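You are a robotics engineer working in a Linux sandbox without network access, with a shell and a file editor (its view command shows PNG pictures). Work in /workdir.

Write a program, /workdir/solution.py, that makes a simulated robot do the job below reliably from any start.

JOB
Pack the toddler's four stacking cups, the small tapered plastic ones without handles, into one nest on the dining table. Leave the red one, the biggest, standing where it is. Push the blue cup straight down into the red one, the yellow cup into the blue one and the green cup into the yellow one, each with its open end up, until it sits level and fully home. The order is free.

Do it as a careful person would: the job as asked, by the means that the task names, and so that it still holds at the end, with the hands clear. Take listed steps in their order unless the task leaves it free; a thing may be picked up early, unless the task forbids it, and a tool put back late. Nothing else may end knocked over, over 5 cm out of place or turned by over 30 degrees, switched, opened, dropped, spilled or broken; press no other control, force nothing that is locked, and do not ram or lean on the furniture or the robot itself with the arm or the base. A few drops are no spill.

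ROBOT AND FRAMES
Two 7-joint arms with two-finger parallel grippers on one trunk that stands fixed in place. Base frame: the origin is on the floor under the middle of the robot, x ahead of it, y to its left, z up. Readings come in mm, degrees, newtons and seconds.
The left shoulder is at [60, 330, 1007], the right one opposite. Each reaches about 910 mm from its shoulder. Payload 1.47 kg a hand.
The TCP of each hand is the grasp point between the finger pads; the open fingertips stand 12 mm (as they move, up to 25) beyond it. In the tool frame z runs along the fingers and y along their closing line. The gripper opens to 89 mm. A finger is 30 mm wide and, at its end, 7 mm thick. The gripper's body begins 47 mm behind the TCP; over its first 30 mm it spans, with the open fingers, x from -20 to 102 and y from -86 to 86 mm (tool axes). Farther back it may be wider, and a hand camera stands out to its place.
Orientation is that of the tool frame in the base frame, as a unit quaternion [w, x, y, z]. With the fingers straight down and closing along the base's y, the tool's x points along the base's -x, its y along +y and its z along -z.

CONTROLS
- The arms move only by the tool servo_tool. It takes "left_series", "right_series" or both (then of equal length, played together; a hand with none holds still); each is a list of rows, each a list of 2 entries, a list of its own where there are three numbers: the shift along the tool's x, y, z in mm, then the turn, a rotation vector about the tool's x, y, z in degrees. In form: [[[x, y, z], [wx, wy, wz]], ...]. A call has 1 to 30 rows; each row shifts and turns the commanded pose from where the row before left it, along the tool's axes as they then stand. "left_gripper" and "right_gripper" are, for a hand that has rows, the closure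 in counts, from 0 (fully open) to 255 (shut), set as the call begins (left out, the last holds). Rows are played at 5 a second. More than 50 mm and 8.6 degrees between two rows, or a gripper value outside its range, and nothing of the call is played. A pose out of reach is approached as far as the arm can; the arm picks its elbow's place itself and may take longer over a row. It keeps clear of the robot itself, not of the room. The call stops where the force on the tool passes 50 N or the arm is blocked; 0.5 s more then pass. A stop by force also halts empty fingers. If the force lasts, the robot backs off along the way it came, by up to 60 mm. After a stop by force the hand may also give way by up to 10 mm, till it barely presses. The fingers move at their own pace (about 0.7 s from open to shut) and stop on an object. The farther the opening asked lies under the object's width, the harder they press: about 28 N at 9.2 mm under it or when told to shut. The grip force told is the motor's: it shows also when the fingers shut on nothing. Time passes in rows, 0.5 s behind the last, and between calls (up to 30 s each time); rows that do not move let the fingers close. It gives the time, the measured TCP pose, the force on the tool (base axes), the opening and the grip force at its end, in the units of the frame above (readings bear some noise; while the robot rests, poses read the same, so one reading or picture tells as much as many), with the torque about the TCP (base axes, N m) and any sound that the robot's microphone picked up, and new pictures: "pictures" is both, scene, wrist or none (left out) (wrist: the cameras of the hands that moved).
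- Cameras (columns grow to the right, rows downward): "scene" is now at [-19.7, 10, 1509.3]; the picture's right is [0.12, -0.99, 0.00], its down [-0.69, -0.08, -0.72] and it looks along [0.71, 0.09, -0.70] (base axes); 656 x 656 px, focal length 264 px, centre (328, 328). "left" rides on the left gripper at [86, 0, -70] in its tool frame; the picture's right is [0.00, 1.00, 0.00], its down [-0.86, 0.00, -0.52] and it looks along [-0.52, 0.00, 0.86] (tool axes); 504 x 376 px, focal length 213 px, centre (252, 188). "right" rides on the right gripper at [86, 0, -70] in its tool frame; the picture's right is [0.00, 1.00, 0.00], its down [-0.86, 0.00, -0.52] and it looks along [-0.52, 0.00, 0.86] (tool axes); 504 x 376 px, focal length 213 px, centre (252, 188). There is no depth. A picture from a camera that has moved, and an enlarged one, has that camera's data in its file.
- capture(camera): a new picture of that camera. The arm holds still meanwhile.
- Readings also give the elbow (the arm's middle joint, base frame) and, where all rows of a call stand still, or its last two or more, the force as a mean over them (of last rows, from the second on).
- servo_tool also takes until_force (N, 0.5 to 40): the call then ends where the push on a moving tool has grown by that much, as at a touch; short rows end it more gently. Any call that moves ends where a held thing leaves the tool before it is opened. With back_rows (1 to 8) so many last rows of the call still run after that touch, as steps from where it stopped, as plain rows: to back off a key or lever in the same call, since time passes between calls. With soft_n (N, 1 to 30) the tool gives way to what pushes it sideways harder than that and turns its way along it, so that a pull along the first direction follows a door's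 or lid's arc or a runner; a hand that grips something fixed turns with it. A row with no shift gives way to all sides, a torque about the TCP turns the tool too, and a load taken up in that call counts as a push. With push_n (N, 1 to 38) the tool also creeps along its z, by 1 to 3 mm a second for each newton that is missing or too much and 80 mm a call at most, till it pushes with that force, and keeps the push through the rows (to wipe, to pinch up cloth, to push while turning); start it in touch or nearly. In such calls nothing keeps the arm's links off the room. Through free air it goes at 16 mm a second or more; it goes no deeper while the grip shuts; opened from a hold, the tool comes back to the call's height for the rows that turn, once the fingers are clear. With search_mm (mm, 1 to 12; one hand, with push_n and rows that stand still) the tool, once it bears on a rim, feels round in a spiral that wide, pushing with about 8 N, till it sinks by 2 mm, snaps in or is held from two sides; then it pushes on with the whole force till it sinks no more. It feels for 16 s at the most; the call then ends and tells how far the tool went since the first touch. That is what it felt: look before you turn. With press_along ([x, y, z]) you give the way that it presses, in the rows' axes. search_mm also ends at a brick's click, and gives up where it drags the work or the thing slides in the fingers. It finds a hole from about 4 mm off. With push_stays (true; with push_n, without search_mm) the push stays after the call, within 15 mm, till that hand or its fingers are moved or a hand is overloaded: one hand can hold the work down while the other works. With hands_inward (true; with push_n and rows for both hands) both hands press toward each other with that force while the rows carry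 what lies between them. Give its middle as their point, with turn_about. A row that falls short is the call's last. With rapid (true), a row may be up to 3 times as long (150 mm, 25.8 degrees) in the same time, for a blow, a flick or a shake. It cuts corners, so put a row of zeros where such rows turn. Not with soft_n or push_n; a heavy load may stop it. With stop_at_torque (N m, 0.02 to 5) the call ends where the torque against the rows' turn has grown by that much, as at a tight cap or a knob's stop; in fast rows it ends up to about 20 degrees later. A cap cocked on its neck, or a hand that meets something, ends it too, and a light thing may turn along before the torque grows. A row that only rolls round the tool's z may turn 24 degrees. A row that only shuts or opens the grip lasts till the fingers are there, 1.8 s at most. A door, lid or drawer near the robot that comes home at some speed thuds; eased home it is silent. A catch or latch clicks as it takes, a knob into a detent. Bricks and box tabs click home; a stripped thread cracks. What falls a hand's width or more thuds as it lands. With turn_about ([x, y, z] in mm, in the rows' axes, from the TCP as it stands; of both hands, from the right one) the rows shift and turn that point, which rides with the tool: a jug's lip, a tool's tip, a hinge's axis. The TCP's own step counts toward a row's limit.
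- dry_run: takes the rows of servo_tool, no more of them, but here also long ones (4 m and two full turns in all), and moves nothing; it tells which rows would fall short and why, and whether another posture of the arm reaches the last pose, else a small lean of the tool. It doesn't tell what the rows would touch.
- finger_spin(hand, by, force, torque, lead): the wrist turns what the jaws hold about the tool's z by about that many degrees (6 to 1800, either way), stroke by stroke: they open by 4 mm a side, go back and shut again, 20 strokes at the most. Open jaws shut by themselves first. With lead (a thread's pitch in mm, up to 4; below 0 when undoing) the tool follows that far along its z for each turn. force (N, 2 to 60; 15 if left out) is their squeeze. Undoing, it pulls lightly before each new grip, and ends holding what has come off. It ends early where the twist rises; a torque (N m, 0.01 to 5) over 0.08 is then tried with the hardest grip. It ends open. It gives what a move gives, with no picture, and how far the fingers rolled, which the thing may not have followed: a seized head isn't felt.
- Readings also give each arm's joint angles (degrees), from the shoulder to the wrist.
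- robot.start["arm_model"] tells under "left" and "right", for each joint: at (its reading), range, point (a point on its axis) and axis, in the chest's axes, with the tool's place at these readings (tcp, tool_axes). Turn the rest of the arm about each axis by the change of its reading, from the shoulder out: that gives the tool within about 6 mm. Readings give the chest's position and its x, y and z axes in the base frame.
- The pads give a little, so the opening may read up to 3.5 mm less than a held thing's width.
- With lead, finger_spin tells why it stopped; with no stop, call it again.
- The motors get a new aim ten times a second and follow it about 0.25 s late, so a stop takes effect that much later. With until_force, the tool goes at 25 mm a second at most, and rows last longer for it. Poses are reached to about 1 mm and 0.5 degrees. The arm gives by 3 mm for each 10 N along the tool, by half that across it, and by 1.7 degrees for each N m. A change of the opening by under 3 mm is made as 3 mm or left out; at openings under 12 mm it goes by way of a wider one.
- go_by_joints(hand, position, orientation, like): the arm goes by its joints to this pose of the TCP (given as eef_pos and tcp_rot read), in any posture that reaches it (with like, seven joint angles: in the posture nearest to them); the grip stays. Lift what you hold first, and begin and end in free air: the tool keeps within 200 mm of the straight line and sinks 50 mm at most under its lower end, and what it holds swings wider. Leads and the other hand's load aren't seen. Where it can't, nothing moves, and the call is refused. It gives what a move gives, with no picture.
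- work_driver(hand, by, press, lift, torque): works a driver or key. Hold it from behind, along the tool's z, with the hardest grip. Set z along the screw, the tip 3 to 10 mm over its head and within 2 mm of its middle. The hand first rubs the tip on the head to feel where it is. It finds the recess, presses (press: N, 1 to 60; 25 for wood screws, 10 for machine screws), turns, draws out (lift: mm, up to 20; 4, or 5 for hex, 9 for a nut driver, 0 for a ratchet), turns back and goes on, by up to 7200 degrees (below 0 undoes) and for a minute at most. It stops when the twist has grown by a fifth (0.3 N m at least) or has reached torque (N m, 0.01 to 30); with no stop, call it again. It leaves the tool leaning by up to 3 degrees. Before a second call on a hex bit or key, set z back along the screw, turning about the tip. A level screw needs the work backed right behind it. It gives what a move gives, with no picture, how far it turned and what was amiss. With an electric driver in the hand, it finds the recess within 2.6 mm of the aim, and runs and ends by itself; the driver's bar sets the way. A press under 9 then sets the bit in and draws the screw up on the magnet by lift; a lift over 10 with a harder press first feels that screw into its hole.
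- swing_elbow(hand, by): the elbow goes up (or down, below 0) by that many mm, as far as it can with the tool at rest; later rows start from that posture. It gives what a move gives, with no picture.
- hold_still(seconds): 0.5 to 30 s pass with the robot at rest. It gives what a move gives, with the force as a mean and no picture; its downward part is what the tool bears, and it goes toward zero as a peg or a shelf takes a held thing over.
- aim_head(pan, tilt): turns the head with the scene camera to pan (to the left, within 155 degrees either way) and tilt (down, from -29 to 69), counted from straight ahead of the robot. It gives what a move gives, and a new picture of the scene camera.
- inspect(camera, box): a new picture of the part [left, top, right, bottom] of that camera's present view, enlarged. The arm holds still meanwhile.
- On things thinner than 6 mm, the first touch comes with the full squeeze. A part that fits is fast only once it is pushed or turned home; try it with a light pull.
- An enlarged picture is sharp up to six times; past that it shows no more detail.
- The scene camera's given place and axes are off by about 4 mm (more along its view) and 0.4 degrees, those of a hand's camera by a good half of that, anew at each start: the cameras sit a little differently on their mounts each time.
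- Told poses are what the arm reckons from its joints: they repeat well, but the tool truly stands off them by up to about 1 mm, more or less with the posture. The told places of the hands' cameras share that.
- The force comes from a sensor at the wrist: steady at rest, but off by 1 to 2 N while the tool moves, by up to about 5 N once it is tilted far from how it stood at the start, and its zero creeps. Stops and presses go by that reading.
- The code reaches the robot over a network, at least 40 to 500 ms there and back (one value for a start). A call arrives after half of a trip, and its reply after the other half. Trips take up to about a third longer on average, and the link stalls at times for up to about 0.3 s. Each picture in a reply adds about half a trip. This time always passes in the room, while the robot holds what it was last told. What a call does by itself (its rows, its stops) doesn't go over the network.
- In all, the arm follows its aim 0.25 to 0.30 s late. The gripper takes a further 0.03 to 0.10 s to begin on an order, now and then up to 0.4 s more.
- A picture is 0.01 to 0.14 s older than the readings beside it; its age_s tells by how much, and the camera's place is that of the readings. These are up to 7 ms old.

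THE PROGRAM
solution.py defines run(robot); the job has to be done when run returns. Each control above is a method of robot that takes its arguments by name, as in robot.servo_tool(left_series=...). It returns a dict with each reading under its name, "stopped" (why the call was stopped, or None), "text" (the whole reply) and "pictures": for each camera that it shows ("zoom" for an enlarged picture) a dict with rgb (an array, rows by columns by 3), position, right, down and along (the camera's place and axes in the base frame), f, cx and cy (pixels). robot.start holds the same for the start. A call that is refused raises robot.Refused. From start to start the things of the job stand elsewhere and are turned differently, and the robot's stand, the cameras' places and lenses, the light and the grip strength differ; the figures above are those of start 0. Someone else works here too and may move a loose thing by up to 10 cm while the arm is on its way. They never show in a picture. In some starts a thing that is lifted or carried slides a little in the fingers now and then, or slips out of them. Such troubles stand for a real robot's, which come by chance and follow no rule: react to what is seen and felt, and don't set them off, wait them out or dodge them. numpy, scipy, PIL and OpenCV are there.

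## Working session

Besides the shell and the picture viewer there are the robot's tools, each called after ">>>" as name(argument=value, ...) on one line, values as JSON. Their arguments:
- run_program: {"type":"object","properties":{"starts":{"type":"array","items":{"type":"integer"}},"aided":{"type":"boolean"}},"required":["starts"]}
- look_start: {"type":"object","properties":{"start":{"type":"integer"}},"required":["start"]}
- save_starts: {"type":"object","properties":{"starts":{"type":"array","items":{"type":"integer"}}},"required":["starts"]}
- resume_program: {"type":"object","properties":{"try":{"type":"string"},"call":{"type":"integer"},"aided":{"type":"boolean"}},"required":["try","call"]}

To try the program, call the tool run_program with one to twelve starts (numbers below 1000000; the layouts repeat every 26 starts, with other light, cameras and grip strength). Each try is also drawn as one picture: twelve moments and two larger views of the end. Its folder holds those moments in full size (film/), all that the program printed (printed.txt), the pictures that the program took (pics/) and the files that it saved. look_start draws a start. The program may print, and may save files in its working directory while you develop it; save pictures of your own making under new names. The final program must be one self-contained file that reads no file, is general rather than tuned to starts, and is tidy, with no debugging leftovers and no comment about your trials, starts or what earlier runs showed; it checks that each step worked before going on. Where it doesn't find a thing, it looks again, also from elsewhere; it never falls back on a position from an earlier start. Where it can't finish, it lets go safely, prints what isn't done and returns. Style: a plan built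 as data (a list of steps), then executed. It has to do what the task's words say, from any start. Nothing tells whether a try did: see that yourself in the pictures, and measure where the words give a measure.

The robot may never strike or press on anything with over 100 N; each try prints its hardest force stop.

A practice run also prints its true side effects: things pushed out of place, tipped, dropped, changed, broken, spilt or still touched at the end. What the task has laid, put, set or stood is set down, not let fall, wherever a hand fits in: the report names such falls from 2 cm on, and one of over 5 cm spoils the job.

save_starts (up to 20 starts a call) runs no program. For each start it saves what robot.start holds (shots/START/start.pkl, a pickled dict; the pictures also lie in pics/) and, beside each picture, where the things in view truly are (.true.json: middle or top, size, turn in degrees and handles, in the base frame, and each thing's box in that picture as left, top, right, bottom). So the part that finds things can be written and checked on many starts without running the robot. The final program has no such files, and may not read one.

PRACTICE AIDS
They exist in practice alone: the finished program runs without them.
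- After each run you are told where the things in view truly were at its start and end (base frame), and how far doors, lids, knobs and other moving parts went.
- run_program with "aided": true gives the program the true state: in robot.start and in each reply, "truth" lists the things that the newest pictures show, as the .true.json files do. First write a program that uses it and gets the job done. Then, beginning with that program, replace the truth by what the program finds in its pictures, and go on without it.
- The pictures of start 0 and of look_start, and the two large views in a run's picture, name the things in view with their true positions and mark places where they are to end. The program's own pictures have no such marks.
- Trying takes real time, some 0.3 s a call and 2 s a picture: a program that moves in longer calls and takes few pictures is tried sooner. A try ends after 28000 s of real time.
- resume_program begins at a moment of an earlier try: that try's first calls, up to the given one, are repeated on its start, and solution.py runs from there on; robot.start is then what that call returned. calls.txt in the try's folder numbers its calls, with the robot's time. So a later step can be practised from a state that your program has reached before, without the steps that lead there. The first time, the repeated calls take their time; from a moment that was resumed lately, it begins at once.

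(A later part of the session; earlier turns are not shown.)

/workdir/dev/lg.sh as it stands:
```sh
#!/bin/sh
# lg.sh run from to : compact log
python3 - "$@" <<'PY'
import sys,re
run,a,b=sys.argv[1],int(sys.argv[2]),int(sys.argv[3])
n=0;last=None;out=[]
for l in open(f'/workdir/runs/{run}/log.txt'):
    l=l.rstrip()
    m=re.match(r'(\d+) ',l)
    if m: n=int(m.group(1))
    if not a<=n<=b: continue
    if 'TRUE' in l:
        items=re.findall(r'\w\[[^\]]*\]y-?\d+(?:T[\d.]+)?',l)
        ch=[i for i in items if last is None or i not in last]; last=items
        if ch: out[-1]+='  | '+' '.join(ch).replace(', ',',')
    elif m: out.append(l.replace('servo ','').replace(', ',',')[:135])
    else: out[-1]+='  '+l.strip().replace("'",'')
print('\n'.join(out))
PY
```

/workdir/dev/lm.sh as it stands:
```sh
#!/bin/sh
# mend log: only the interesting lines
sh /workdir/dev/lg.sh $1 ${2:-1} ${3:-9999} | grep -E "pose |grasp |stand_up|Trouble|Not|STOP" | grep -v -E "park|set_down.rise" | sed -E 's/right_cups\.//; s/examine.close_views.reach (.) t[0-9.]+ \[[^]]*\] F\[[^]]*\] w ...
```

>>> run_program(starts=[143,144,145,146,147,148,149,150], aided=true)

```text
start 143: the program ran to its end; ended at 720 s after 355 calls; force stops 0; side effects: toycup tipped; toycup tipped; toycup tipped; toycup was not pressed home; picture: runs/074_start143/film.png
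truly, at the start (base frame, mm): stacking cup middle [572.0, -28.0, 775.0], turned -133.0 degrees; stacking cup middle [752.0, 143.0, 778.0], turned -72.0 degrees; stacking cup middle [848.0, 253.0, 772.0], turned 88.0 degrees; stacking cup middle [619.0, 212.0, 769.0], turned 137.0 degrees
truly, at the end (base frame, mm): stacking cup middle [683.0, 88.0, 786.0], turned -60.0 degrees; stacking cup middle [754.0, 144.0, 778.0], turned -71.0 degrees; stacking cup middle [660.0, 69.0, 784.0], turned 141.0 degrees; stacking cup middle [659.0, 68.0, 784.0], turned 135.0 degrees; mug middle [912.0, -154.0, 798.0], turned -50.0 degrees; empty seltzer can middle [1050.0, -200.0, 811.0], turned -90.0 degrees
truly, parts that move: lunch box lid turns from 0 (shut) to 130 (open) degrees: -0 at the start, -0 to -0 on the way, -0 at the end
Not: inject drop yellow 0.44 left 55
Trouble: the yellow cup isn't in the fingers.
Trouble: the yellow cup isn't where it was.
Trouble: it found no way there; nothing moved.
Trouble: no upright yellow cup is in sight.
Trouble: it found no way there; nothing moved.
Trouble: the yellow cup isn't where it was.
Trouble: it found no way there; nothing moved.
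Trouble: no upright yellow cup is in sight.
Trouble: the left arm didn't arrive: stopped in row 6 (left hand): the held thing left the tool; the commanded pose is now the measured one.
Trouble: the yellow cup isn't where it was.
Trouble: the yellow cup isn't in the fingers.
Trouble: the yellow cup isn't where it was.
Trouble: the fingers can't get at the fallen yellow cup.
Trouble: the yellow cup isn't where it was.
Not: inject drop blue 0.49 left 57
Trouble: the blue cup isn't in the fingers.
Trouble: no upright blue cup is in sight.
Not done: the blue cup isn't pressed home, the yellow cup isn't pressed home, the green cup isn't pressed home.
END

start 144: the program ran to its end; ended at 526 s after 244 calls; force stops 0; side effects: toycup tipped; toycup was not pressed home; picture: runs/074_start144/film.png
truly, at the start (base frame, mm): stacking cup middle [711.0, -71.0, 775.0], turned 146.0 degrees; stacking cup middle [752.0, 73.0, 778.0], turned 119.0 degrees; stacking cup middle [917.0, 143.0, 772.0], turned 152.0 degrees; stacking cup middle [581.0, 133.0, 769.0], turned -38.0 degrees
truly, at the end (base frame, mm): stacking cup middle [636.0, -18.0, 775.0], turned 147.0 degrees; stacking cup middle [759.0, 70.0, 778.0], turned 115.0 degrees; stacking cup middle [677.0, 55.0, 782.0], turned 142.0 degrees; stacking cup middle [581.0, 133.0, 769.0], turned -38.0 degrees; mug middle [912.0, -204.0, 798.0], turned -50.0 degrees
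truly, parts that move: lunch box lid turns from 0 (shut) to 130 (open) degrees: -0 at the start, -0 to -0 on the way, -0 at the end
Not: inject drop yellow 0.58 left 42
Trouble: the yellow cup isn't in the fingers.
Trouble: no upright yellow cup is in sight.
Trouble: the fingers can't get at the fallen yellow cup.
Trouble: no upright yellow cup is in sight.
Trouble: the fingers can't get at the fallen yellow cup.
Trouble: no upright yellow cup is in sight.
Trouble: the fingers can't get at the fallen yellow cup.
Trouble: no upright yellow cup is in sight.
Trouble: the fingers can't get at the fallen yellow cup.
Trouble: no upright yellow cup is in sight.
Trouble: the fingers can't get at the fallen yellow cup.
Trouble: no upright yellow cup is in sight.
Trouble: the fingers can't get at the fallen yellow cup.
Trouble: no upright yellow cup is in sight.
Trouble: the fingers can't get at the fallen yellow cup.
Trouble: no upright yellow cup is in sight.
Not done: the blue cup isn't pressed home, the yellow cup isn't pressed home, the green cup isn't pressed home.
END

start 145: the program ran to its end; ended at 910 s after 452 calls; force stops 0; side effects: none; picture: runs/074_start145/film.png
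truly, at the start (base frame, mm): stacking cup middle [571.0, -101.0, 775.0], turned 92.0 degrees; stacking cup middle [830.0, 14.0, 778.0], turned 18.0 degrees; stacking cup middle [633.0, 206.0, 772.0], turned -116.0 degrees; stacking cup middle [567.0, 58.0, 769.0], turned 57.0 degrees
truly, at the end (base frame, mm): stacking cup middle [828.0, 18.0, 783.0], turned 99.0 degrees; stacking cup middle [828.0, 18.0, 778.0], turned 19.0 degrees; stacking cup middle [828.0, 18.0, 786.0], turned 134.0 degrees; stacking cup middle [828.0, 18.0, 787.0], turned 54.0 degrees
truly, parts that move: lunch box lid turns from 0 (shut) to 130 (open) degrees: -0 at the start, -0 to -0 on the way, -0 at the end
Not: inject drop yellow 0.54 left 49
Trouble: the yellow cup isn't in the fingers.
Trouble: the yellow cup isn't where it was.
Not: inject drop blue 0.69 left 30
Trouble: the blue cup isn't in the fingers.
Trouble: the fingers met something too soon.
Trouble: the fingers can't get at the fallen yellow cup.
Trouble: the blue cup isn't where it was.
Trouble: the fingers can't get at the fallen yellow cup.
Trouble: no upright blue cup is in sight.
The four cups are nested and pressed home.
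END

start 146: the program ran to its end; ended at 1027 s after 525 calls; force stops 0; side effects: none; picture: runs/074_start146/film.png
truly, at the start (base frame, mm): stacking cup middle [575.0, -79.0, 775.0], turned -165.0 degrees; stacking cup middle [899.0, 131.0, 778.0], turned -13.0 degrees; stacking cup middle [557.0, 201.0, 772.0], turned -64.0 degrees; stacking cup middle [572.0, 89.0, 769.0], turned -141.0 degrees
truly, at the end (base frame, mm): stacking cup middle [902.0, 131.0, 783.0], turned -170.0 degrees; stacking cup middle [902.0, 131.0, 778.0], turned 0.0 degrees; stacking cup middle [902.0, 131.0, 786.0], turned -70.0 degrees; stacking cup middle [902.0, 131.0, 787.0], turned -125.0 degrees
truly, parts that move: lunch box lid turns from 0 (shut) to 130 (open) degrees: -0 at the start, -0 to -0 on the way, -0 at the end
Trouble: the yellow cup isn't in the fingers.
Not: inject drop green 0.47 left 51
Trouble: the green cup isn't in the fingers.
Trouble: the left arm didn't arrive: stopped in row 11 (left hand): the held thing left the tool; the commanded pose is now the measured one.
Trouble: it found no way there; nothing moved.
Trouble: the left arm didn't arrive: stopped in row 7 (left hand): the held thing left the tool; the commanded pose is now the measured one.
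Not: inject drop blue 0.42 left 64
Trouble: the blue cup isn't in the fingers.
Trouble: no upright blue cup is in sight.
Trouble: the left arm didn't arrive: stopped in row 7 (left hand): the held thing left the tool; the commanded pose is now the measured one.
Trouble: no upright blue cup is in sight.
Trouble: the left arm didn't arrive: stopped in row 6 (left hand): the held thing left the tool; the commanded pose is now the measured one.
The four cups are nested and pressed home.
END

start 147: the program ran to its end; ended at 623 s after 321 calls; force stops 0; side effects: toycup tipped; toycup on the floor; picture: runs/074_start147/film.png
truly, at the start (base frame, mm): stacking cup middle [626.0, 115.0, 775.0], turned 164.0 degrees; stacking cup middle [853.0, 167.0, 778.0], turned 52.0 degrees; stacking cup middle [659.0, 243.0, 772.0], turned 134.0 degrees; stacking cup middle [619.0, 4.0, 769.0], turned -112.0 degrees
truly, at the end (base frame, mm): stacking cup middle [-534.0, 285.0, 25.0], turned 6.0 degrees; stacking cup middle [854.0, 167.0, 778.0], turned 53.0 degrees; stacking cup middle [607.0, 108.0, 772.0], turned 129.0 degrees; stacking cup middle [792.0, 50.0, 769.0], turned -134.0 degrees; mug middle [912.0, -154.0, 798.0], turned -50.0 degrees
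truly, parts that move: lunch box lid turns from 0 (shut) to 130 (open) degrees: -0 at the start, -0 to -0 on the way, -0 at the end
Not: inject drop yellow 0.79 left 21
Trouble: the yellow cup isn't in the fingers.
Not: inject drop blue 0.65 left 40
Trouble: the blue cup isn't in the fingers.
Trouble: the blue cup isn't where it was.
Trouble: it found no way there; nothing moved.
Trouble: the blue cup isn't where it was.
Trouble: the blue cup isn't where it was.
Trouble: the blue cup isn't where it was.
Trouble: the fingers felt nothing.
Trouble: the blue cup isn't where it was.
Trouble: the fingers felt nothing.
Trouble: the blue cup isn't where it was.
Trouble: the blue cup isn't where it was.
Trouble: the blue cup isn't where it was.
Trouble: the fingers felt nothing.
Trouble: the fingers felt nothing.
Trouble: the blue cup isn't where it was.
Not done: the blue cup isn't pressed home, the yellow cup isn't pressed home, the green cup isn't pressed home.
END

start 148: the program ran to its end; ended at 508 s after 235 calls; force stops 0; side effects: none; picture: runs/074_start148/film.png
truly, at the start (base frame, mm): stacking cup middle [676.0, -124.0, 775.0], turned 29.0 degrees; stacking cup middle [853.0, -20.0, 778.0], turned 152.0 degrees; stacking cup middle [576.0, 105.0, 772.0], turned 99.0 degrees; stacking cup middle [692.0, 49.0, 769.0], turned -26.0 degrees
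truly, at the end (base frame, mm): stacking cup middle [854.0, -17.0, 783.0], turned 42.0 degrees; stacking cup middle [854.0, -17.0, 778.0], turned 142.0 degrees; stacking cup middle [854.0, -17.0, 786.0], turned 167.0 degrees; stacking cup middle [854.0, -17.0, 787.0], turned -23.0 degrees
truly, parts that move: lunch box lid turns from 0 (shut) to 130 (open) degrees: -0 at the start, -0 to -0 on the way, -0 at the end
Not: inject drop yellow 0.37 left 67
Trouble: the yellow cup isn't in the fingers.
Not: inject drop blue 0.71 left 31
Trouble: the blue cup isn't in the fingers.
Trouble: the fingers met something too soon.
The four cups are nested and pressed home.
END

start 149: the program ran to its end; ended at 2060 s after 808 calls; force stops 0; side effects: none; picture: runs/074_start149/film.png
truly, at the start (base frame, mm): stacking cup middle [677.0, -33.0, 775.0], turned 174.0 degrees; stacking cup middle [904.0, 75.0, 778.0], turned 149.0 degrees; stacking cup middle [556.0, 83.0, 772.0], turned 3.0 degrees; stacking cup middle [598.0, 197.0, 769.0], turned -174.0 degrees
truly, at the end (base frame, mm): stacking cup middle [641.0, 6.0, 775.0], turned -89.0 degrees; stacking cup middle [904.0, 75.0, 778.0], turned 149.0 degrees; stacking cup middle [641.0, 6.0, 778.0], turned 101.0 degrees; stacking cup middle [641.0, 6.0, 780.0], turned -24.0 degrees; mug middle [912.0, -254.0, 798.0], turned -50.0 degrees; salt shaker middle [1050.0, 0.0, 794.0], turned -90.0 degrees
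truly, parts that move: lunch box lid turns from 0 (shut) to 130 (open) degrees: -0 at the start, -0 to -0 on the way, -0 at the end
Not: inject drop green 0.56 left 42
Trouble: the green cup isn't in the fingers.
Trouble: the green cup isn't where it was.
Trouble: the blue cup can't be taken.
Trouble: the fingers can't get at the blue cup.
Trouble: the blue cup can't be taken.
Trouble: the blue cup can't be taken.
Trouble: the blue cup can't be taken.
Trouble: the blue cup can't be taken.
Trouble: the blue cup can't be taken.
Trouble: the fingers can't get at the blue cup.
Trouble: the blue cup can't be taken.
Trouble: the blue cup can't be taken.
Trouble: the fingers can't get at the blue cup.
Trouble: the blue cup can't be taken.
Trouble: the blue cup can't be taken.
Trouble: the fingers can't get at the blue cup.
Not done: the blue cup isn't pressed home.
END

start 150: the program ran to its end; ended at 982 s after 466 calls; force stops 0; side effects: toycup was dropped, not set down; picture: runs/074_start150/film.png
truly, at the start (base frame, mm): stacking cup middle [698.0, -19.0, 775.0], turned 81.0 degrees; stacking cup middle [875.0, 43.0, 778.0], turned 110.0 degrees; stacking cup middle [675.0, 137.0, 772.0], turned 46.0 degrees; stacking cup middle [545.0, 103.0, 769.0], turned 87.0 degrees
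truly, at the end (base frame, mm): stacking cup middle [879.0, 43.0, 783.0], turned 56.0 degrees; stacking cup middle [879.0, 43.0, 778.0], turned 111.0 degrees; stacking cup middle [879.0, 43.0, 786.0], turned -134.0 degrees; stacking cup middle [879.0, 43.0, 788.0], turned 81.0 degrees
truly, parts that move: lunch box lid turns from 0 (shut) to 130 (open) degrees: -0 at the start, -0 to -0 on the way, -0 at the end
Not: inject drop yellow 0.6 left 41
Trouble: the yellow cup isn't in the fingers.
Trouble: the yellow cup isn't where it was.
Trouble: the yellow cup isn't in the fingers.
Trouble: the yellow cup isn't where it was.
Trouble: the yellow cup isn't in the fingers.
Trouble: no upright yellow cup is in sight.
Trouble: the left arm didn't arrive: stopped in row 5 (left hand): the held thing left the tool; the commanded pose is now the measured one.
Trouble: the left arm didn't arrive: stopped in row 1 (left hand): the held thing left the tool; the commanded pose is now the measured one.
Not: inject drop blue 0.38 left 70
Trouble: the blue cup isn't in the fingers.
Trouble: the blue cup isn't where it was.
Trouble: the left arm didn't arrive: stopped in row 5 (left hand): the held thing left the tool; the commanded pose is now the measured one.
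Trouble: the left arm didn't arrive: stopped in row 5 (left hand): the held thing left the tool; the commanded pose is now the measured one.
The four cups are nested and pressed home.
END
```

```bash
cd /workdir; n=$(grep -B3 "can't be taken" runs/074_start149/log.txt | grep -E "^[0-9]+ " | head -1 | cut -d' ' -f1); echo $n; sh dev/lg.sh 074_start149 $((n-42)) $((n-12)) | sed -E 's/ t[0-9.]+ / /' | cut -c1-210
```

```text
203
161 push_home.press_down.rise.reach l [637.4,-29.3,880.6] F[-0.2,0.3,-0.2] w0.0 g18.8  | b[635,-31,775]y-164 r[904,75,778]y149 y[635,-31,778]y26 g[635,-31,780]y-99
162 pick.approach.use.park l [483.4,210.3,980.1] F[-0.3,0.1,-0.2] w0.0 g19.2
163 go_by approach.use.park.swing l [330.4,450.0,1079.9] F[-0.1,0.1,0.0] w0.0 g18.9 J[-30.2,-51.6,-0.9,144.5,10.1,70.2,-33.0]
164 put_into.pick.approach.reach r [637.7,-29.0,881.8] F[-0.1,0.3,-1.1] w88.8 g0.1  see [blue, yellow, green] [635.1 -30.6] 1.0
165 pick.slide_clear.reach_down.reach r [606.1,-2.5,881.9] F[-0.5,0.1,-0.6] w25.6 g0.2
166 pick.slide_clear.reach_down.reach r [605.9,-2.0,838.7] F[-0.4,-0.1,-0.7] w25.6 g0.0
167 pick.slide_clear.reach_down.reach r [606.1,-2.2,819.3] F[-0.4,-0.2,-0.4] w25.6 g0.1
168 put_into.pick.slide_clear.set_fingers r [606.1,-2.2,819.6] F[0.2,0.2,1.2] w12.5 g28.2  | b[632,-25,775]y-166 y[632,-25,779]y24 g[632,-25,780]y-101
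169 put_into.pick.slide_clear.reach r [606.5,57.7,819.9] F[-0.8,-0.2,1.5] w12.5 g28.0  | b[631,34,775]y-167 y[631,34,779]y22 g[631,34,780]y-103
170 put_into.pick.slide_clear.set_fingers r [606.4,57.4,818.9] F[-0.5,-0.4,-0.5] w25.9 g0.0  | b[632,34,775]y-167 y[632,34,778]y23 g[632,34,780]y-102
171 use.park.rise.reach r [606.4,57.6,882.0] F[-0.3,-0.2,-0.6] w25.9 g0.1
172 pick.approach.use.park r [468.6,-196.6,980.6] F[-0.5,-0.2,-0.9] w25.9 g0.1
173 go_by approach.use.park.swing r [329.7,-449.9,1079.6] F[0.1,0.2,-0.7] w25.9 g0.1 J[-29.8,-51.9,-1.2,144.8,9.8,70.0,-32.7]
174 put_into.pick.approach.reach l [635.7,29.0,879.7] F[-0.1,-0.4,0.0] w88.8 g0.0  see [blue, yellow, green] [632.4  35.8] 1.0
175 put_into.pick.approach.reach l [632.5,35.8,880.5] F[0.0,-0.5,-0.4] w88.8 g0.0  see [blue, yellow, green] [632.5  36.1] 1.0
176 pick.slide_clear.reach_down.reach l [602.3,7.6,880.2] F[0.0,-0.4,-0.2] w25.9 g0.1
177 pick.slide_clear.reach_down.reach l [602.5,8.1,836.7] F[-0.2,-0.4,0.0] w25.9 g0.1
178 pick.slide_clear.reach_down.reach l [602.4,7.8,817.1] F[-0.3,-0.5,-0.3] w25.9 g0.0  | b[631,34,775]y-167 y[631,34,778]y23 g[631,34,780]y-102
179 put_into.pick.slide_clear.set_fingers l [602.4,7.8,817.6] F[0.1,-0.3,1.6] w15.7 g27.7  | b[628,30,775]y-164 y[628,30,779]y26 g[628,30,780]y-99
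180 put_into.pick.slide_clear.reach l [609.8,-51.8,817.3] F[-0.7,0.6,3.0] w15.7 g27.9  | b[635,-29,775]y-163 y[635,-29,778]y27 g[635,-29,780]y-98
181 put_into.pick.slide_clear.set_fingers l [610.7,-51.7,816.6] F[0.0,-0.4,-0.1] w25.9 g0.1
182 use.park.rise.reach l [609.7,-52.0,878.8] F[0.0,-0.5,-0.2] w25.9 g0.0
183 pick.approach.use.park l [470.8,199.5,979.5] F[0.1,-0.3,0.3] w25.9 g0.1
184 go_by approach.use.park.swing l [330.2,450.1,1079.8] F[0.2,0.1,-0.1] w25.9 g0.1 J[-29.9,-51.6,-1.2,144.5,9.8,70.2,-32.8]
185 put_into.pick.approach.reach r [640.1,-23.7,879.2] F[-0.5,-0.3,-0.9] w88.8 g0.0  see [blue, yellow, green] [634.9 -28.7] 1.0
186 put_into.pick.approach.reach r [634.7,-28.5,880.5] F[-0.4,-0.1,-0.6] w88.8 g0.0  see [blue, yellow, green] [635.1 -28.6] 1.0
187 pick.slide_clear.reach_down.reach r [604.7,-0.6,879.9] F[-0.4,-0.2,-0.8] w25.6 g0.0
188 pick.slide_clear.reach_down.reach r [605.2,-0.7,837.1] F[-0.3,0.0,-0.7] w25.6 g0.1
189 pick.slide_clear.reach_down.reach r [605.4,-0.7,818.2] F[0.2,-0.3,1.5] w25.6 g0.1
190 put_into.pick.slide_clear.set_fingers r [605.1,-0.7,817.0] F[0.2,-0.3,2.0] w13.6 g28.0  | b[629,-25,775]y-167 y[629,-25,778]y23 g[629,-25,780]y-102T1
191 put_into.pick.slide_clear.reach r [605.3,58.9,817.7] F[-0.7,-0.5,0.0] w13.6 g28.4  | b[629,35,775]y-168 y[629,35,779]y22 g[629,35,780]y-103
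```

```bash
cd /workdir && sh dev/lm.sh 074_start143 | sed -E 's/ t[0-9.]+ / /; s/ F\[[^]]*\]//' | cut -c1-230 | grep -v "set_down.lower\|stand_up.reach" | head -70
```

```text
15 put_into._inj_carry.carry.reach l [612.8,11.6,872.6] w70.7 g27.7  | y[612,13,841]y65T2  Not: inject drop yellow 0.44 left 55
16 put_into._inj_carry.reach l [606.4,4.9,872.6] w88.9 g0.1  Trouble: the yellow cup isnt in the fingers.
27 put_into.pick.approach.reach l [682.9,78.8,879.7] w88.9 g0.1  see [red] [751.2 143.5] 0.85  see [yellow] [694.2  73.9] 0.25  Trouble: the yellow cup isnt where it was.
34 view r  pose blue [570. -29. 775.] 3.0 0.95 26
39 view l  pose yellow [692.  79. 774.] 176.0 0.83 37
42 view l  pose green [616. 212. 769.] 3.0 0.99 14  grasp yellow [690.69, 76.32, 781.47] [[-0.32, -0.95, 0.06], [-0.9, 0.32, 0.29], [-0.29, 0.04, -0.96]] 60
43 go_by stand_up.swing l [693.6,75.5,921.2] w88.9 g0.1 J[22.3,58.3,15.4,37.4,-28.9,91.3,-77.1]
44 stand_up.set_fingers l [693.5,75.6,921.3] w88.9 g0.0
45 stand_up l [690.6,76.5,780.4] w88.9 g0.0
46 stand_up.set_fingers l [690.6,76.4,781.2] w66.5 g27.8  | y[691,79,772]y175T180
64 survey.<genexpr>.views r [659.8,-69.1,980.1] w88.9 g0.1  see [yellow] [691.2  69.2] 0.56  see [yellow, green] [691.2  69.2] 0.56  see [yellow] [691.3  69.2] 0.58  see [yellow, green] [691.3  69.2] 0.58  Trouble: no upright yell
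70 view r  pose blue [570. -29. 775.] 2.0 0.99 19
75 view l  pose yellow [690.  77. 775.] 175.0 0.82 40
78 view l  pose green [616. 212. 769.] 2.0 0.99 15  grasp yellow [688.86, 73.61, 781.43] [[-0.16, -0.99, -0.0], [-0.95, 0.16, 0.27], [-0.27, 0.05, -0.96]] 60
79 go_by stand_up.swing l [680.0,79.3,920.8] w88.9 g0.0 J[27.9,56.1,-2.1,39.9,-12.3,91.1,-72.3]
80 stand_up.set_fingers l [680.1,79.4,921.1] w88.9 g0.0
81 stand_up l [687.5,74.3,780.8] w88.9 g0.0
82 stand_up.set_fingers l [687.5,74.3,781.2] w67.5 g28.2  | y[688,76,772]y180T180
99 put_into.pick.approach.reach l [690.0,76.8,879.9] w88.9 g0.1  see [red] [751.4 143.5] 1.0  see [yellow] None 0.0  Trouble: the yellow cup isnt where it was.
106 view r  pose blue [570. -29. 775.] 3.0 0.97 21
111 view l  pose yellow [687.  77. 775.] 175.0 0.81 38
114 view l  pose green [616. 212. 769.] 2.0 0.99 13  grasp yellow [686.12, 74.21, 782.14] [[-0.25, -0.97, 0.02], [-0.92, 0.24, 0.3], [-0.29, 0.06, -0.95]] 60
115 go_by stand_up.swing l [681.6,77.4,921.2] w88.9 g0.1 J[25.0,57.1,7.9,38.5,-22.0,92.5,-74.5]
116 stand_up.set_fingers l [681.7,77.5,921.2] w88.9 g0.0
117 stand_up l [686.6,75.1,781.3] w88.9 g0.1
118 stand_up.set_fingers l [686.7,75.0,781.7] w64.8 g27.3  | y[687,76,772]y-176T180
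136 survey.<genexpr>.views r [659.6,-69.5,980.1] w88.9 g0.0  see [yellow] [679.5  69.9] 0.56  see [yellow, green] [679.5  69.9] 0.56  see [yellow] [679.2  69.9] 0.54  see [yellow, green] [679.2  69.9] 0.54  Trouble: no upright yel
142 view r  pose blue [570. -29. 775.] 2.0 0.99 17
147 view l  pose yellow [678.  77. 774.] 176.0 0.85 33
150 view l  pose green [616. 212. 769.] 3.0 0.98 15  grasp yellow [677.63, 74.62, 781.87] [[-0.09, -1.0, -0.03], [-0.95, 0.08, 0.29], [-0.29, 0.05, -0.96]] 60
151 go_by stand_up.swing l [671.1,79.1,921.1] w88.5 g0.1 J[32.3,57.8,-13.1,37.5,-3.7,94.1,-70.2]
152 stand_up.set_fingers l [671.2,79.3,921.4] w88.5 g0.1
153 stand_up l [677.4,73.8,781.9] w88.5 g0.0
154 stand_up.set_fingers l [677.4,73.9,782.1] w66.8 g28.0  | y[677,77,772]y-173T180
162 put_into.pick.approach.reach l [650.2,72.3,880.1] w88.9 g0.1  see [red] [751.  143.2] 1.0  see [blue] [572.2 -26.1] 0.79  see [green] [618.2 212.6] 0.58  see [yellow] [662.   70.2] 0.46  Trouble: the yellow cup isnt where it w
169 view r  pose blue [570. -29. 775.] 2.0 0.97 19
174 view l  pose yellow [658.  74. 774.] 176.0 0.89 31
177 view l  pose green [616. 212. 769.] 3.0 0.99 15  grasp yellow [658.0, 73.48, 781.03] [[0.96, -0.18, -0.23], [-0.19, -0.98, -0.01], [-0.22, 0.05, -0.97]] 60
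178 go_by stand_up.swing l [652.5,83.0,921.2] w88.9 g0.0 J[18.7,56.1,5.3,38.5,1.0,97.7,11.5]
179 stand_up.set_fingers l [652.3,82.8,921.4] w88.9 g0.1
180 stand_up l [657.1,74.0,781.3] w88.9 g0.1
181 stand_up.set_fingers l [657.2,74.0,781.4] w64.8 g28.0  | y[659,72,772]y-172T180
184 go_by stand_up.swing l [722.2,-13.8,925.0] w64.0 g28.1 J[29.0,38.1,-2.3,103.8,-2.2,-21.7,3.2]  | y[731,-19,923]y-154T108  Trouble: the yellow cup isnt in the fingers.
190 put_into.pick.approach.reach l [731.2,43.7,880.4] w88.9 g0.0  see [red] [751.8 142.7] 0.71  see [yellow] [729.6  40.9] 0.33  Trouble: the yellow cup isnt where it was.
197 view r  pose blue [565. -31. 775.] 2.0 0.97 21
202 view l  pose yellow [721.  42. 782.] 87.0 0.84 40
205 view l  pose green [616. 212. 769.] 2.0 0.99 14  grasp yellow [736.19, 45.01, 789.51] [[0.95, 0.2, 0.22], [0.21, -0.98, 0.01], [0.22, 0.03, -0.97]] 60
206 go_by stand_up.swing l [734.5,49.4,928.9] w88.9 g0.1 J[28.9,49.0,-8.8,55.1,0.6,64.4,35.7]
207 stand_up.set_fingers l [734.6,49.9,929.3] w88.9 g0.1
208 stand_up l [736.1,46.2,808.1] w88.9 g0.0 TOUCH  | r[753,143,778]y-71
209 stand_up l [735.0,48.5,929.3] w88.9 g0.1  Trouble: the fingers cant get at the fallen yellow cup.
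214 put_into.pick.approach.reach l [721.6,41.0,880.4] w88.9 g0.2  see [red] [752.9 143.4] 0.67  see [yellow] [729.4  42.8] 0.31  Trouble: the yellow cup isnt where it was.
221 view r  pose blue [565. -31. 775.] 3.0 0.96 21
226 view l  pose yellow [721.  42. 782.] 87.0 0.88 37
229 view l  pose green [616. 212. 769.] 2.0 0.99 13  grasp yellow [736.39, 44.88, 789.3] [[0.95, 0.2, 0.22], [0.2, -0.98, 0.02], [0.22, 0.03, -0.97]] 60
230 go_by stand_up.swing l [735.3,49.0,928.5] w88.9 g0.1 J[29.1,49.8,-9.1,53.8,0.5,65.3,35.5]
231 stand_up.set_fingers l [735.2,49.0,928.4] w88.9 g0.1
232 stand_up l [736.4,45.4,789.9] w88.9 g0.0  | r[754,144,778]y-71
233 stand_up.set_fingers l [736.3,45.5,789.6] w66.8 g28.0  | y[722,41,782]y101T87
236 go_by stand_up.swing l [706.5,1.2,925.1] w66.8 g28.3 J[25.5,35.1,2.2,109.3,2.3,-24.4,-2.9]  | y[703,3,910]y47T40
239 stand_up.set_down.let_go l [708.2,1.0,801.7] w88.5 g0.1  | y[679,9,772]y57
247 view r  pose blue [565. -31. 775.] 2.0 0.97 16
252 view l  pose yellow [678.  10. 772.] 1.0 0.97 24
255 view l  pose green [616. 212. 769.] 3.0 0.99 14
342 put_into._inj_carry.carry.reach l [715.9,102.3,886.9] w80.5 g27.9  | b[713,103,851]y-116 y[713,103,855]y74 g[713,103,856]y154  Not: inject drop blue 0.49 left 57
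343 put_into._inj_carry.reach l [722.9,109.0,886.7] w88.9 g0.1  | b[683,88,786]y-60T87 y[660,69,784]y141T92 g[659,68,784]y135T92  Trouble: the blue cup isnt in the fingers.
355 survey.<genexpr>.views r [659.8,-70.2,978.4] w88.9 g0.1  see [blue] [680.   85.9] 0.33  see [blue, yellow] [678.7  86.8] 0.29  see [blue, yellow, green] [678.7  86.8] 0.29  see [blue] [678.7  86.9] 0.29  see [blue, yellow] [67
```

```bash
cd /workdir && wc -l src/*.py && cat src/a_head.py src/b_see.py
```

```text
   25 src/a_head.py
  197 src/b_see.py
   41 src/c_cal.py
  185 src/d_arm.py
  671 src/e_job.py
 1119 total
"""Nest four stacking cups inside the red one, and press each of them home.

Lengths are in mm, angles in degrees, forces in N, all in the robot's base frame.
"""
from collections import namedtuple
from itertools import product, tee

import cv2
import numpy as np
from scipy.ndimage import map_coordinates
from scipy.optimize import least_squares
from scipy.spatial.transform import Rotation

# The cups, biggest first. rim, foot: radii. seat: how far the cup's foot stands over that of
# the next bigger one when it is home. bite: how far under its rim the fingers take it.
Cup = namedtuple("Cup", "rim foot height seat bite")
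CUPS = {
    "red": Cup(46, 38, 56, 0.0, 0.0),
    "blue": Cup(41, 34, 50, 8.5, 7.5),
    "yellow": Cup(36, 29.5, 44, 6.5, 14.0),
    "green": Cup(31, 25, 38, 4.0, 14.0),
}
RIDE = 8.0  # how much higher a cup can hang while its facets bear on those of the outer one
TABLE = 750.0  # height of the table top
UP = np.array([0.0, 0.0, 1.0])


# ---------------------------------------------------------------------------- seeing

TINT_LIMIT = {"red": 0.52, "yellow": 0.42, "green": 0.12, "blue": 0.12}
ANGLES = np.linspace(0, 2 * np.pi, 48, endpoint=False)
SPOKES = np.column_stack([np.cos(ANGLES), np.sin(ANGLES)])
CIRCLE = np.column_stack([SPOKES, np.zeros(len(SPOKES))])


def project(picture, points):
    """Pixel places (column, row) of points; a pixel's middle lies at whole numbers."""
    offset = np.asarray(points, float) - picture["position"]
    depth = np.maximum(offset @ picture["along"], 1.0)
    return np.stack([picture["cx"] - 0.5 + picture["f"] * (offset @ picture["right"]) / depth,
                     picture["cy"] - 0.5 + picture["f"] * (offset @ picture["down"]) / depth], -1)


def sample(image, pixels):
    """The image's values at these pixel places; nan outside the picture."""
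    return map_coordinates(image, [pixels[..., 1], pixels[..., 0]], order=1, cval=np.nan)


def colour_map(picture, name):
    """How strongly each pixel shows this cup's colour, and a mask of those that do."""
    rgb = cv2.GaussianBlur(picture["rgb"].astype(np.float32), (0, 0), 0.7)
    r, g, b = rgb.transpose(2, 0, 1)
    excess = {"red": r - np.maximum(g, b), "yellow": np.minimum(r, g) - b,
              "green": g - np.maximum(r, b), "blue": b - np.maximum(r, g)}[name]
    return excess, (excess > TINT_LIMIT[name] * (rgb.max(2) + 12)).astype(np.float32)


def cup_shape(name):
    """Points round the rim and foot of a cup that stands on the table, over the origin."""
    cup = CUPS[name]
    return np.vstack([CIRCLE * cup.rim + UP * cup.height, CIRCLE * cup.foot]) + UP * TABLE


def outline(picture, shape, places, spokes=SPOKES):
    """The outermost pixel of a shape along each spoke, for each place that it may be at."""
    pixels = project(picture, np.column_stack([places, np.zeros(len(places))])[:, None] + shape)
    outermost = (pixels @ spokes.T).argmax(1)
    return np.take_along_axis(pixels, outermost[..., None], 1)


def rough_place(picture, shape, mask, region):
    """The place in the region (two corners) where the shape's outline fits the mask best."""
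    places = np.mgrid[region[0][0]:region[1][0]:4.0, region[0][1]:region[1][1]:4.0].reshape(2, -1).T
    middles = np.column_stack([places, np.full(len(places), shape[:, 2].mean())])
    scale = picture["f"] / np.maximum((middles - picture["position"]) @ picture["along"], 1.0)
    gaps = cv2.distanceTransform((mask == 0).astype(np.uint8), cv2.DIST_L2, 3)
    likely = sample(gaps, project(picture, middles)) < shape[:, 0].max() * scale
    if not likely.any():
        return None
    places, margin, spokes = places[likely], 3.5 * scale[likely, None, None], SPOKES[::2]
    edges = outline(picture, shape, places, spokes)
    contrast = sample(mask, edges - margin * spokes) - sample(mask, edges + margin * spokes)
    return places[np.nan_to_num(contrast).sum(1).argmax()]


def edge_offsets(image, pixels, normals, reach):
    """How far along each normal the image falls most steeply, and how steeply."""
    steps = np.arange(-reach - 1, reach + 1.01, 0.5)
    profiles = sample(image, pixels[:, None] + steps[:, None] * normals[:, None])
    fall = np.nan_to_num(profiles[:, :-2] - profiles[:, 2:])
    peak = fall[:, 1:-1].argmax(1) + 1
    before, top, after = (fall[np.arange(len(fall)), peak + k] for k in (-1, 0, 1))
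    shift = np.clip(0.5 * (after - before) / np.maximum(2 * top - before - after, 1e-6), -1, 1)
    return steps[peak + 1] + 0.5 * shift, top


def fit_outline(picture, name, shape, place):
    """The exact place of a shape of this colour, and the share of its outline that is seen."""
    strength, mask = colour_map(picture, name)
    scale = picture["f"] / np.linalg.norm([*place, shape[:, 2].max()] - picture["position"])
    swell = 0.0
    for reach in (5 * scale + 1, 3 * scale + 1, 3):
        pixels = outline(picture, shape, place[None])[0]
        pixels += SPOKES * edge_offsets(strength, pixels, SPOKES, reach)[0][:, None]
        inside = np.maximum(sample(mask, pixels - 1.5 * SPOKES), sample(mask, pixels - 3 * SPOKES))
        good = (inside > 0.5) & (sample(mask, pixels + 3 * SPOKES) < 0.5)

        def misfit(guess):
            gap = ((outline(picture, shape, guess[None, :2])[0] - pixels) * SPOKES).sum(1)
            return np.append((gap + guess[2] * scale)[good], guess[2])

        if good.sum() < 10:
            return None, 0.0
        fit = least_squares(misfit, [*place, swell], loss="cauchy", f_scale=0.5, diff_step=1e-4)
        place, swell = fit.x[:2], fit.x[2]
    borne_out = np.abs(fit.fun[:-1]) < max(1.0, scale)
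    return place, borne_out.sum() / len(SPOKES) * (abs(swell) < max(2.5, 1 / scale))


def find_cup(picture, names, region):
    """Where the upright cup names[0], which holds the other names, stands in the region.

    Gives its place and the share of its outline that the picture bears out. Where the
    second cup's rim hides that outline, this rim serves instead.
    """
    shapes = [cup_shape(names[0])]
    if len(names) > 1:
        inner = CUPS[names[1]]
        shapes.append(CIRCLE * inner.rim + UP * (TABLE + inner.height + inner.seat + RIDE / 2))
    whole = np.max([colour_map(picture, name)[1] for name in names], 0)
    whole = cv2.morphologyEx(whole, cv2.MORPH_CLOSE, np.ones((5, 5)))
    place = rough_place(picture, shapes[0], whole, region)
    best = None, 0.0
    for name, shape in zip(names, shapes):
        if place is not None and best[1] < 0.5:
            best = max(best, fit_outline(picture, name, shape, place), key=lambda fit: fit[1])
    return best


def share_in_mouth(picture, name, outer, place):
    """How much of the mouth of the cup that stands at this place shows another cup's colour."""
    cup = CUPS[outer]
    radii = np.linspace(0.3, 1, 30) * (cup.rim - 3)
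    mouth = radii[:, None, None] * CIRCLE + [*place, TABLE + cup.height]
    return np.nan_to_num(sample(colour_map(picture, name)[1], project(picture, mouth))).mean()


def find_nest(picture, names, regions):
    """The place of the upright cup names[0], and it with the next names as far as it holds them.

    An empty cup shows nothing but its own colour inside. The regions are searched in turn.
    """
    for region in regions:
        for count in range(1, len(names) + 1):
            place, quality = find_cup(picture, names[:count], region)
            if quality >= (0.6 if count == 1 else 0.4):
                shares = {name: share_in_mouth(picture, name, names[0], place) for name in names}
                inside = [name for name in names[1:] if shares[name] > 0.02]
                if inside == names[1:count] and (inside or shares[names[0]] > 0.9):
                    return place, names[:count]
    return None


Pose = namedtuple("Pose", "middle frame")  # of a cup, whose mouth faces along the frame's z


def colour_patches(picture, name):
    """The edge pixels of each patch of this cup's colour."""
    mask = cv2.morphologyEx(colour_map(picture, name)[1], cv2.MORPH_OPEN, np.ones((2, 2)))
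    edges = cv2.findContours(mask.astype(np.uint8), cv2.RETR_EXTERNAL, cv2.CHAIN_APPROX_NONE)[0]
    return [edge[:, 0] - 0.5 for edge in edges if len(edge) > 30]


def on_level(picture, pixels, height):
    """The points at this height that these pixels show."""
    u, v = ((pixels + 0.5 - [picture["cx"], picture["cy"]]) / picture["f"]).T
    rays = np.outer(u, picture["right"]) + np.outer(v, picture["down"]) + picture["along"]
    return picture["position"] + rays * (height - picture["position"][2]) / rays[:, 2:]


def spot_colour(picture, name, place):
    """Roughly where the cup-sized patch of this colour is that lies nearest to a place."""
    patches = [on_level(picture, patch, TABLE + 40) for patch in colour_patches(picture, name)]
    points = [patch.mean(0) for patch in patches if np.ptp(patch[:, 1]) < 3 * CUPS[name].rim]
    return min(points, key=lambda point: np.linalg.norm(point[:2] - place), default=None)


def fit_pose(pictures, name, point):
    """How a cup lies, whichever way, near this point; None if the pictures don't show it.

    Its outline has to take in all of its colour, and may reach farther where it is hidden.
    """
    views = []
    for picture in pictures:
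        patches = [patch for patch in colour_patches(picture, name)
                   if np.linalg.norm(on_level(picture, patch, point[2]).mean(0) - point) < 80]
        if patches:
            views.append((picture, (np.vstack(patches) @ SPOKES.T).max(0)))
    if len(views) < 2:
        return None
    shape = cup_shape(name) - UP * (TABLE + CUPS[name].height / 2)

    def misfit(guess, leeway):
        points = guess[:3] + Rotation.from_rotvec([*guess[3:], 0]).apply(shape)
        gaps = np.concatenate([(project(picture, points) @ SPOKES.T).max(0) - seen
                               for picture, seen in views])
        sunk = max(TABLE - points[:, 2].min(), 0)
        return np.append(np.maximum(-gaps, leeway * np.arctan(gaps / leeway)), 3 * sunk)

    def refine(guess):
        for leeway in (10, 2):
            fit = least_squares(misfit, guess, args=(leeway,), loss="soft_l1", max_nfev=30,
                                x_scale=[30, 30, 30, 1, 1])
            guess = fit.x
        return fit

    fit = min((refine([*point, *tilt * way]) for tilt in (0.5, 1.6, 2.7) for way in SPOKES[::8]),
              key=lambda fit: fit.cost)
    print("pose", name, fit.x[:3].round(), np.degrees(np.hypot(*fit.x[3:])).round(), round(np.mean(fit.fun < 1.2), 2), round(fit.cost))
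    if np.mean(fit.fun < 1.2) < 0.3:
        return None
    return Pose(fit.x[:3], Rotation.from_rotvec([*fit.x[3:], 0]).as_matrix())
```

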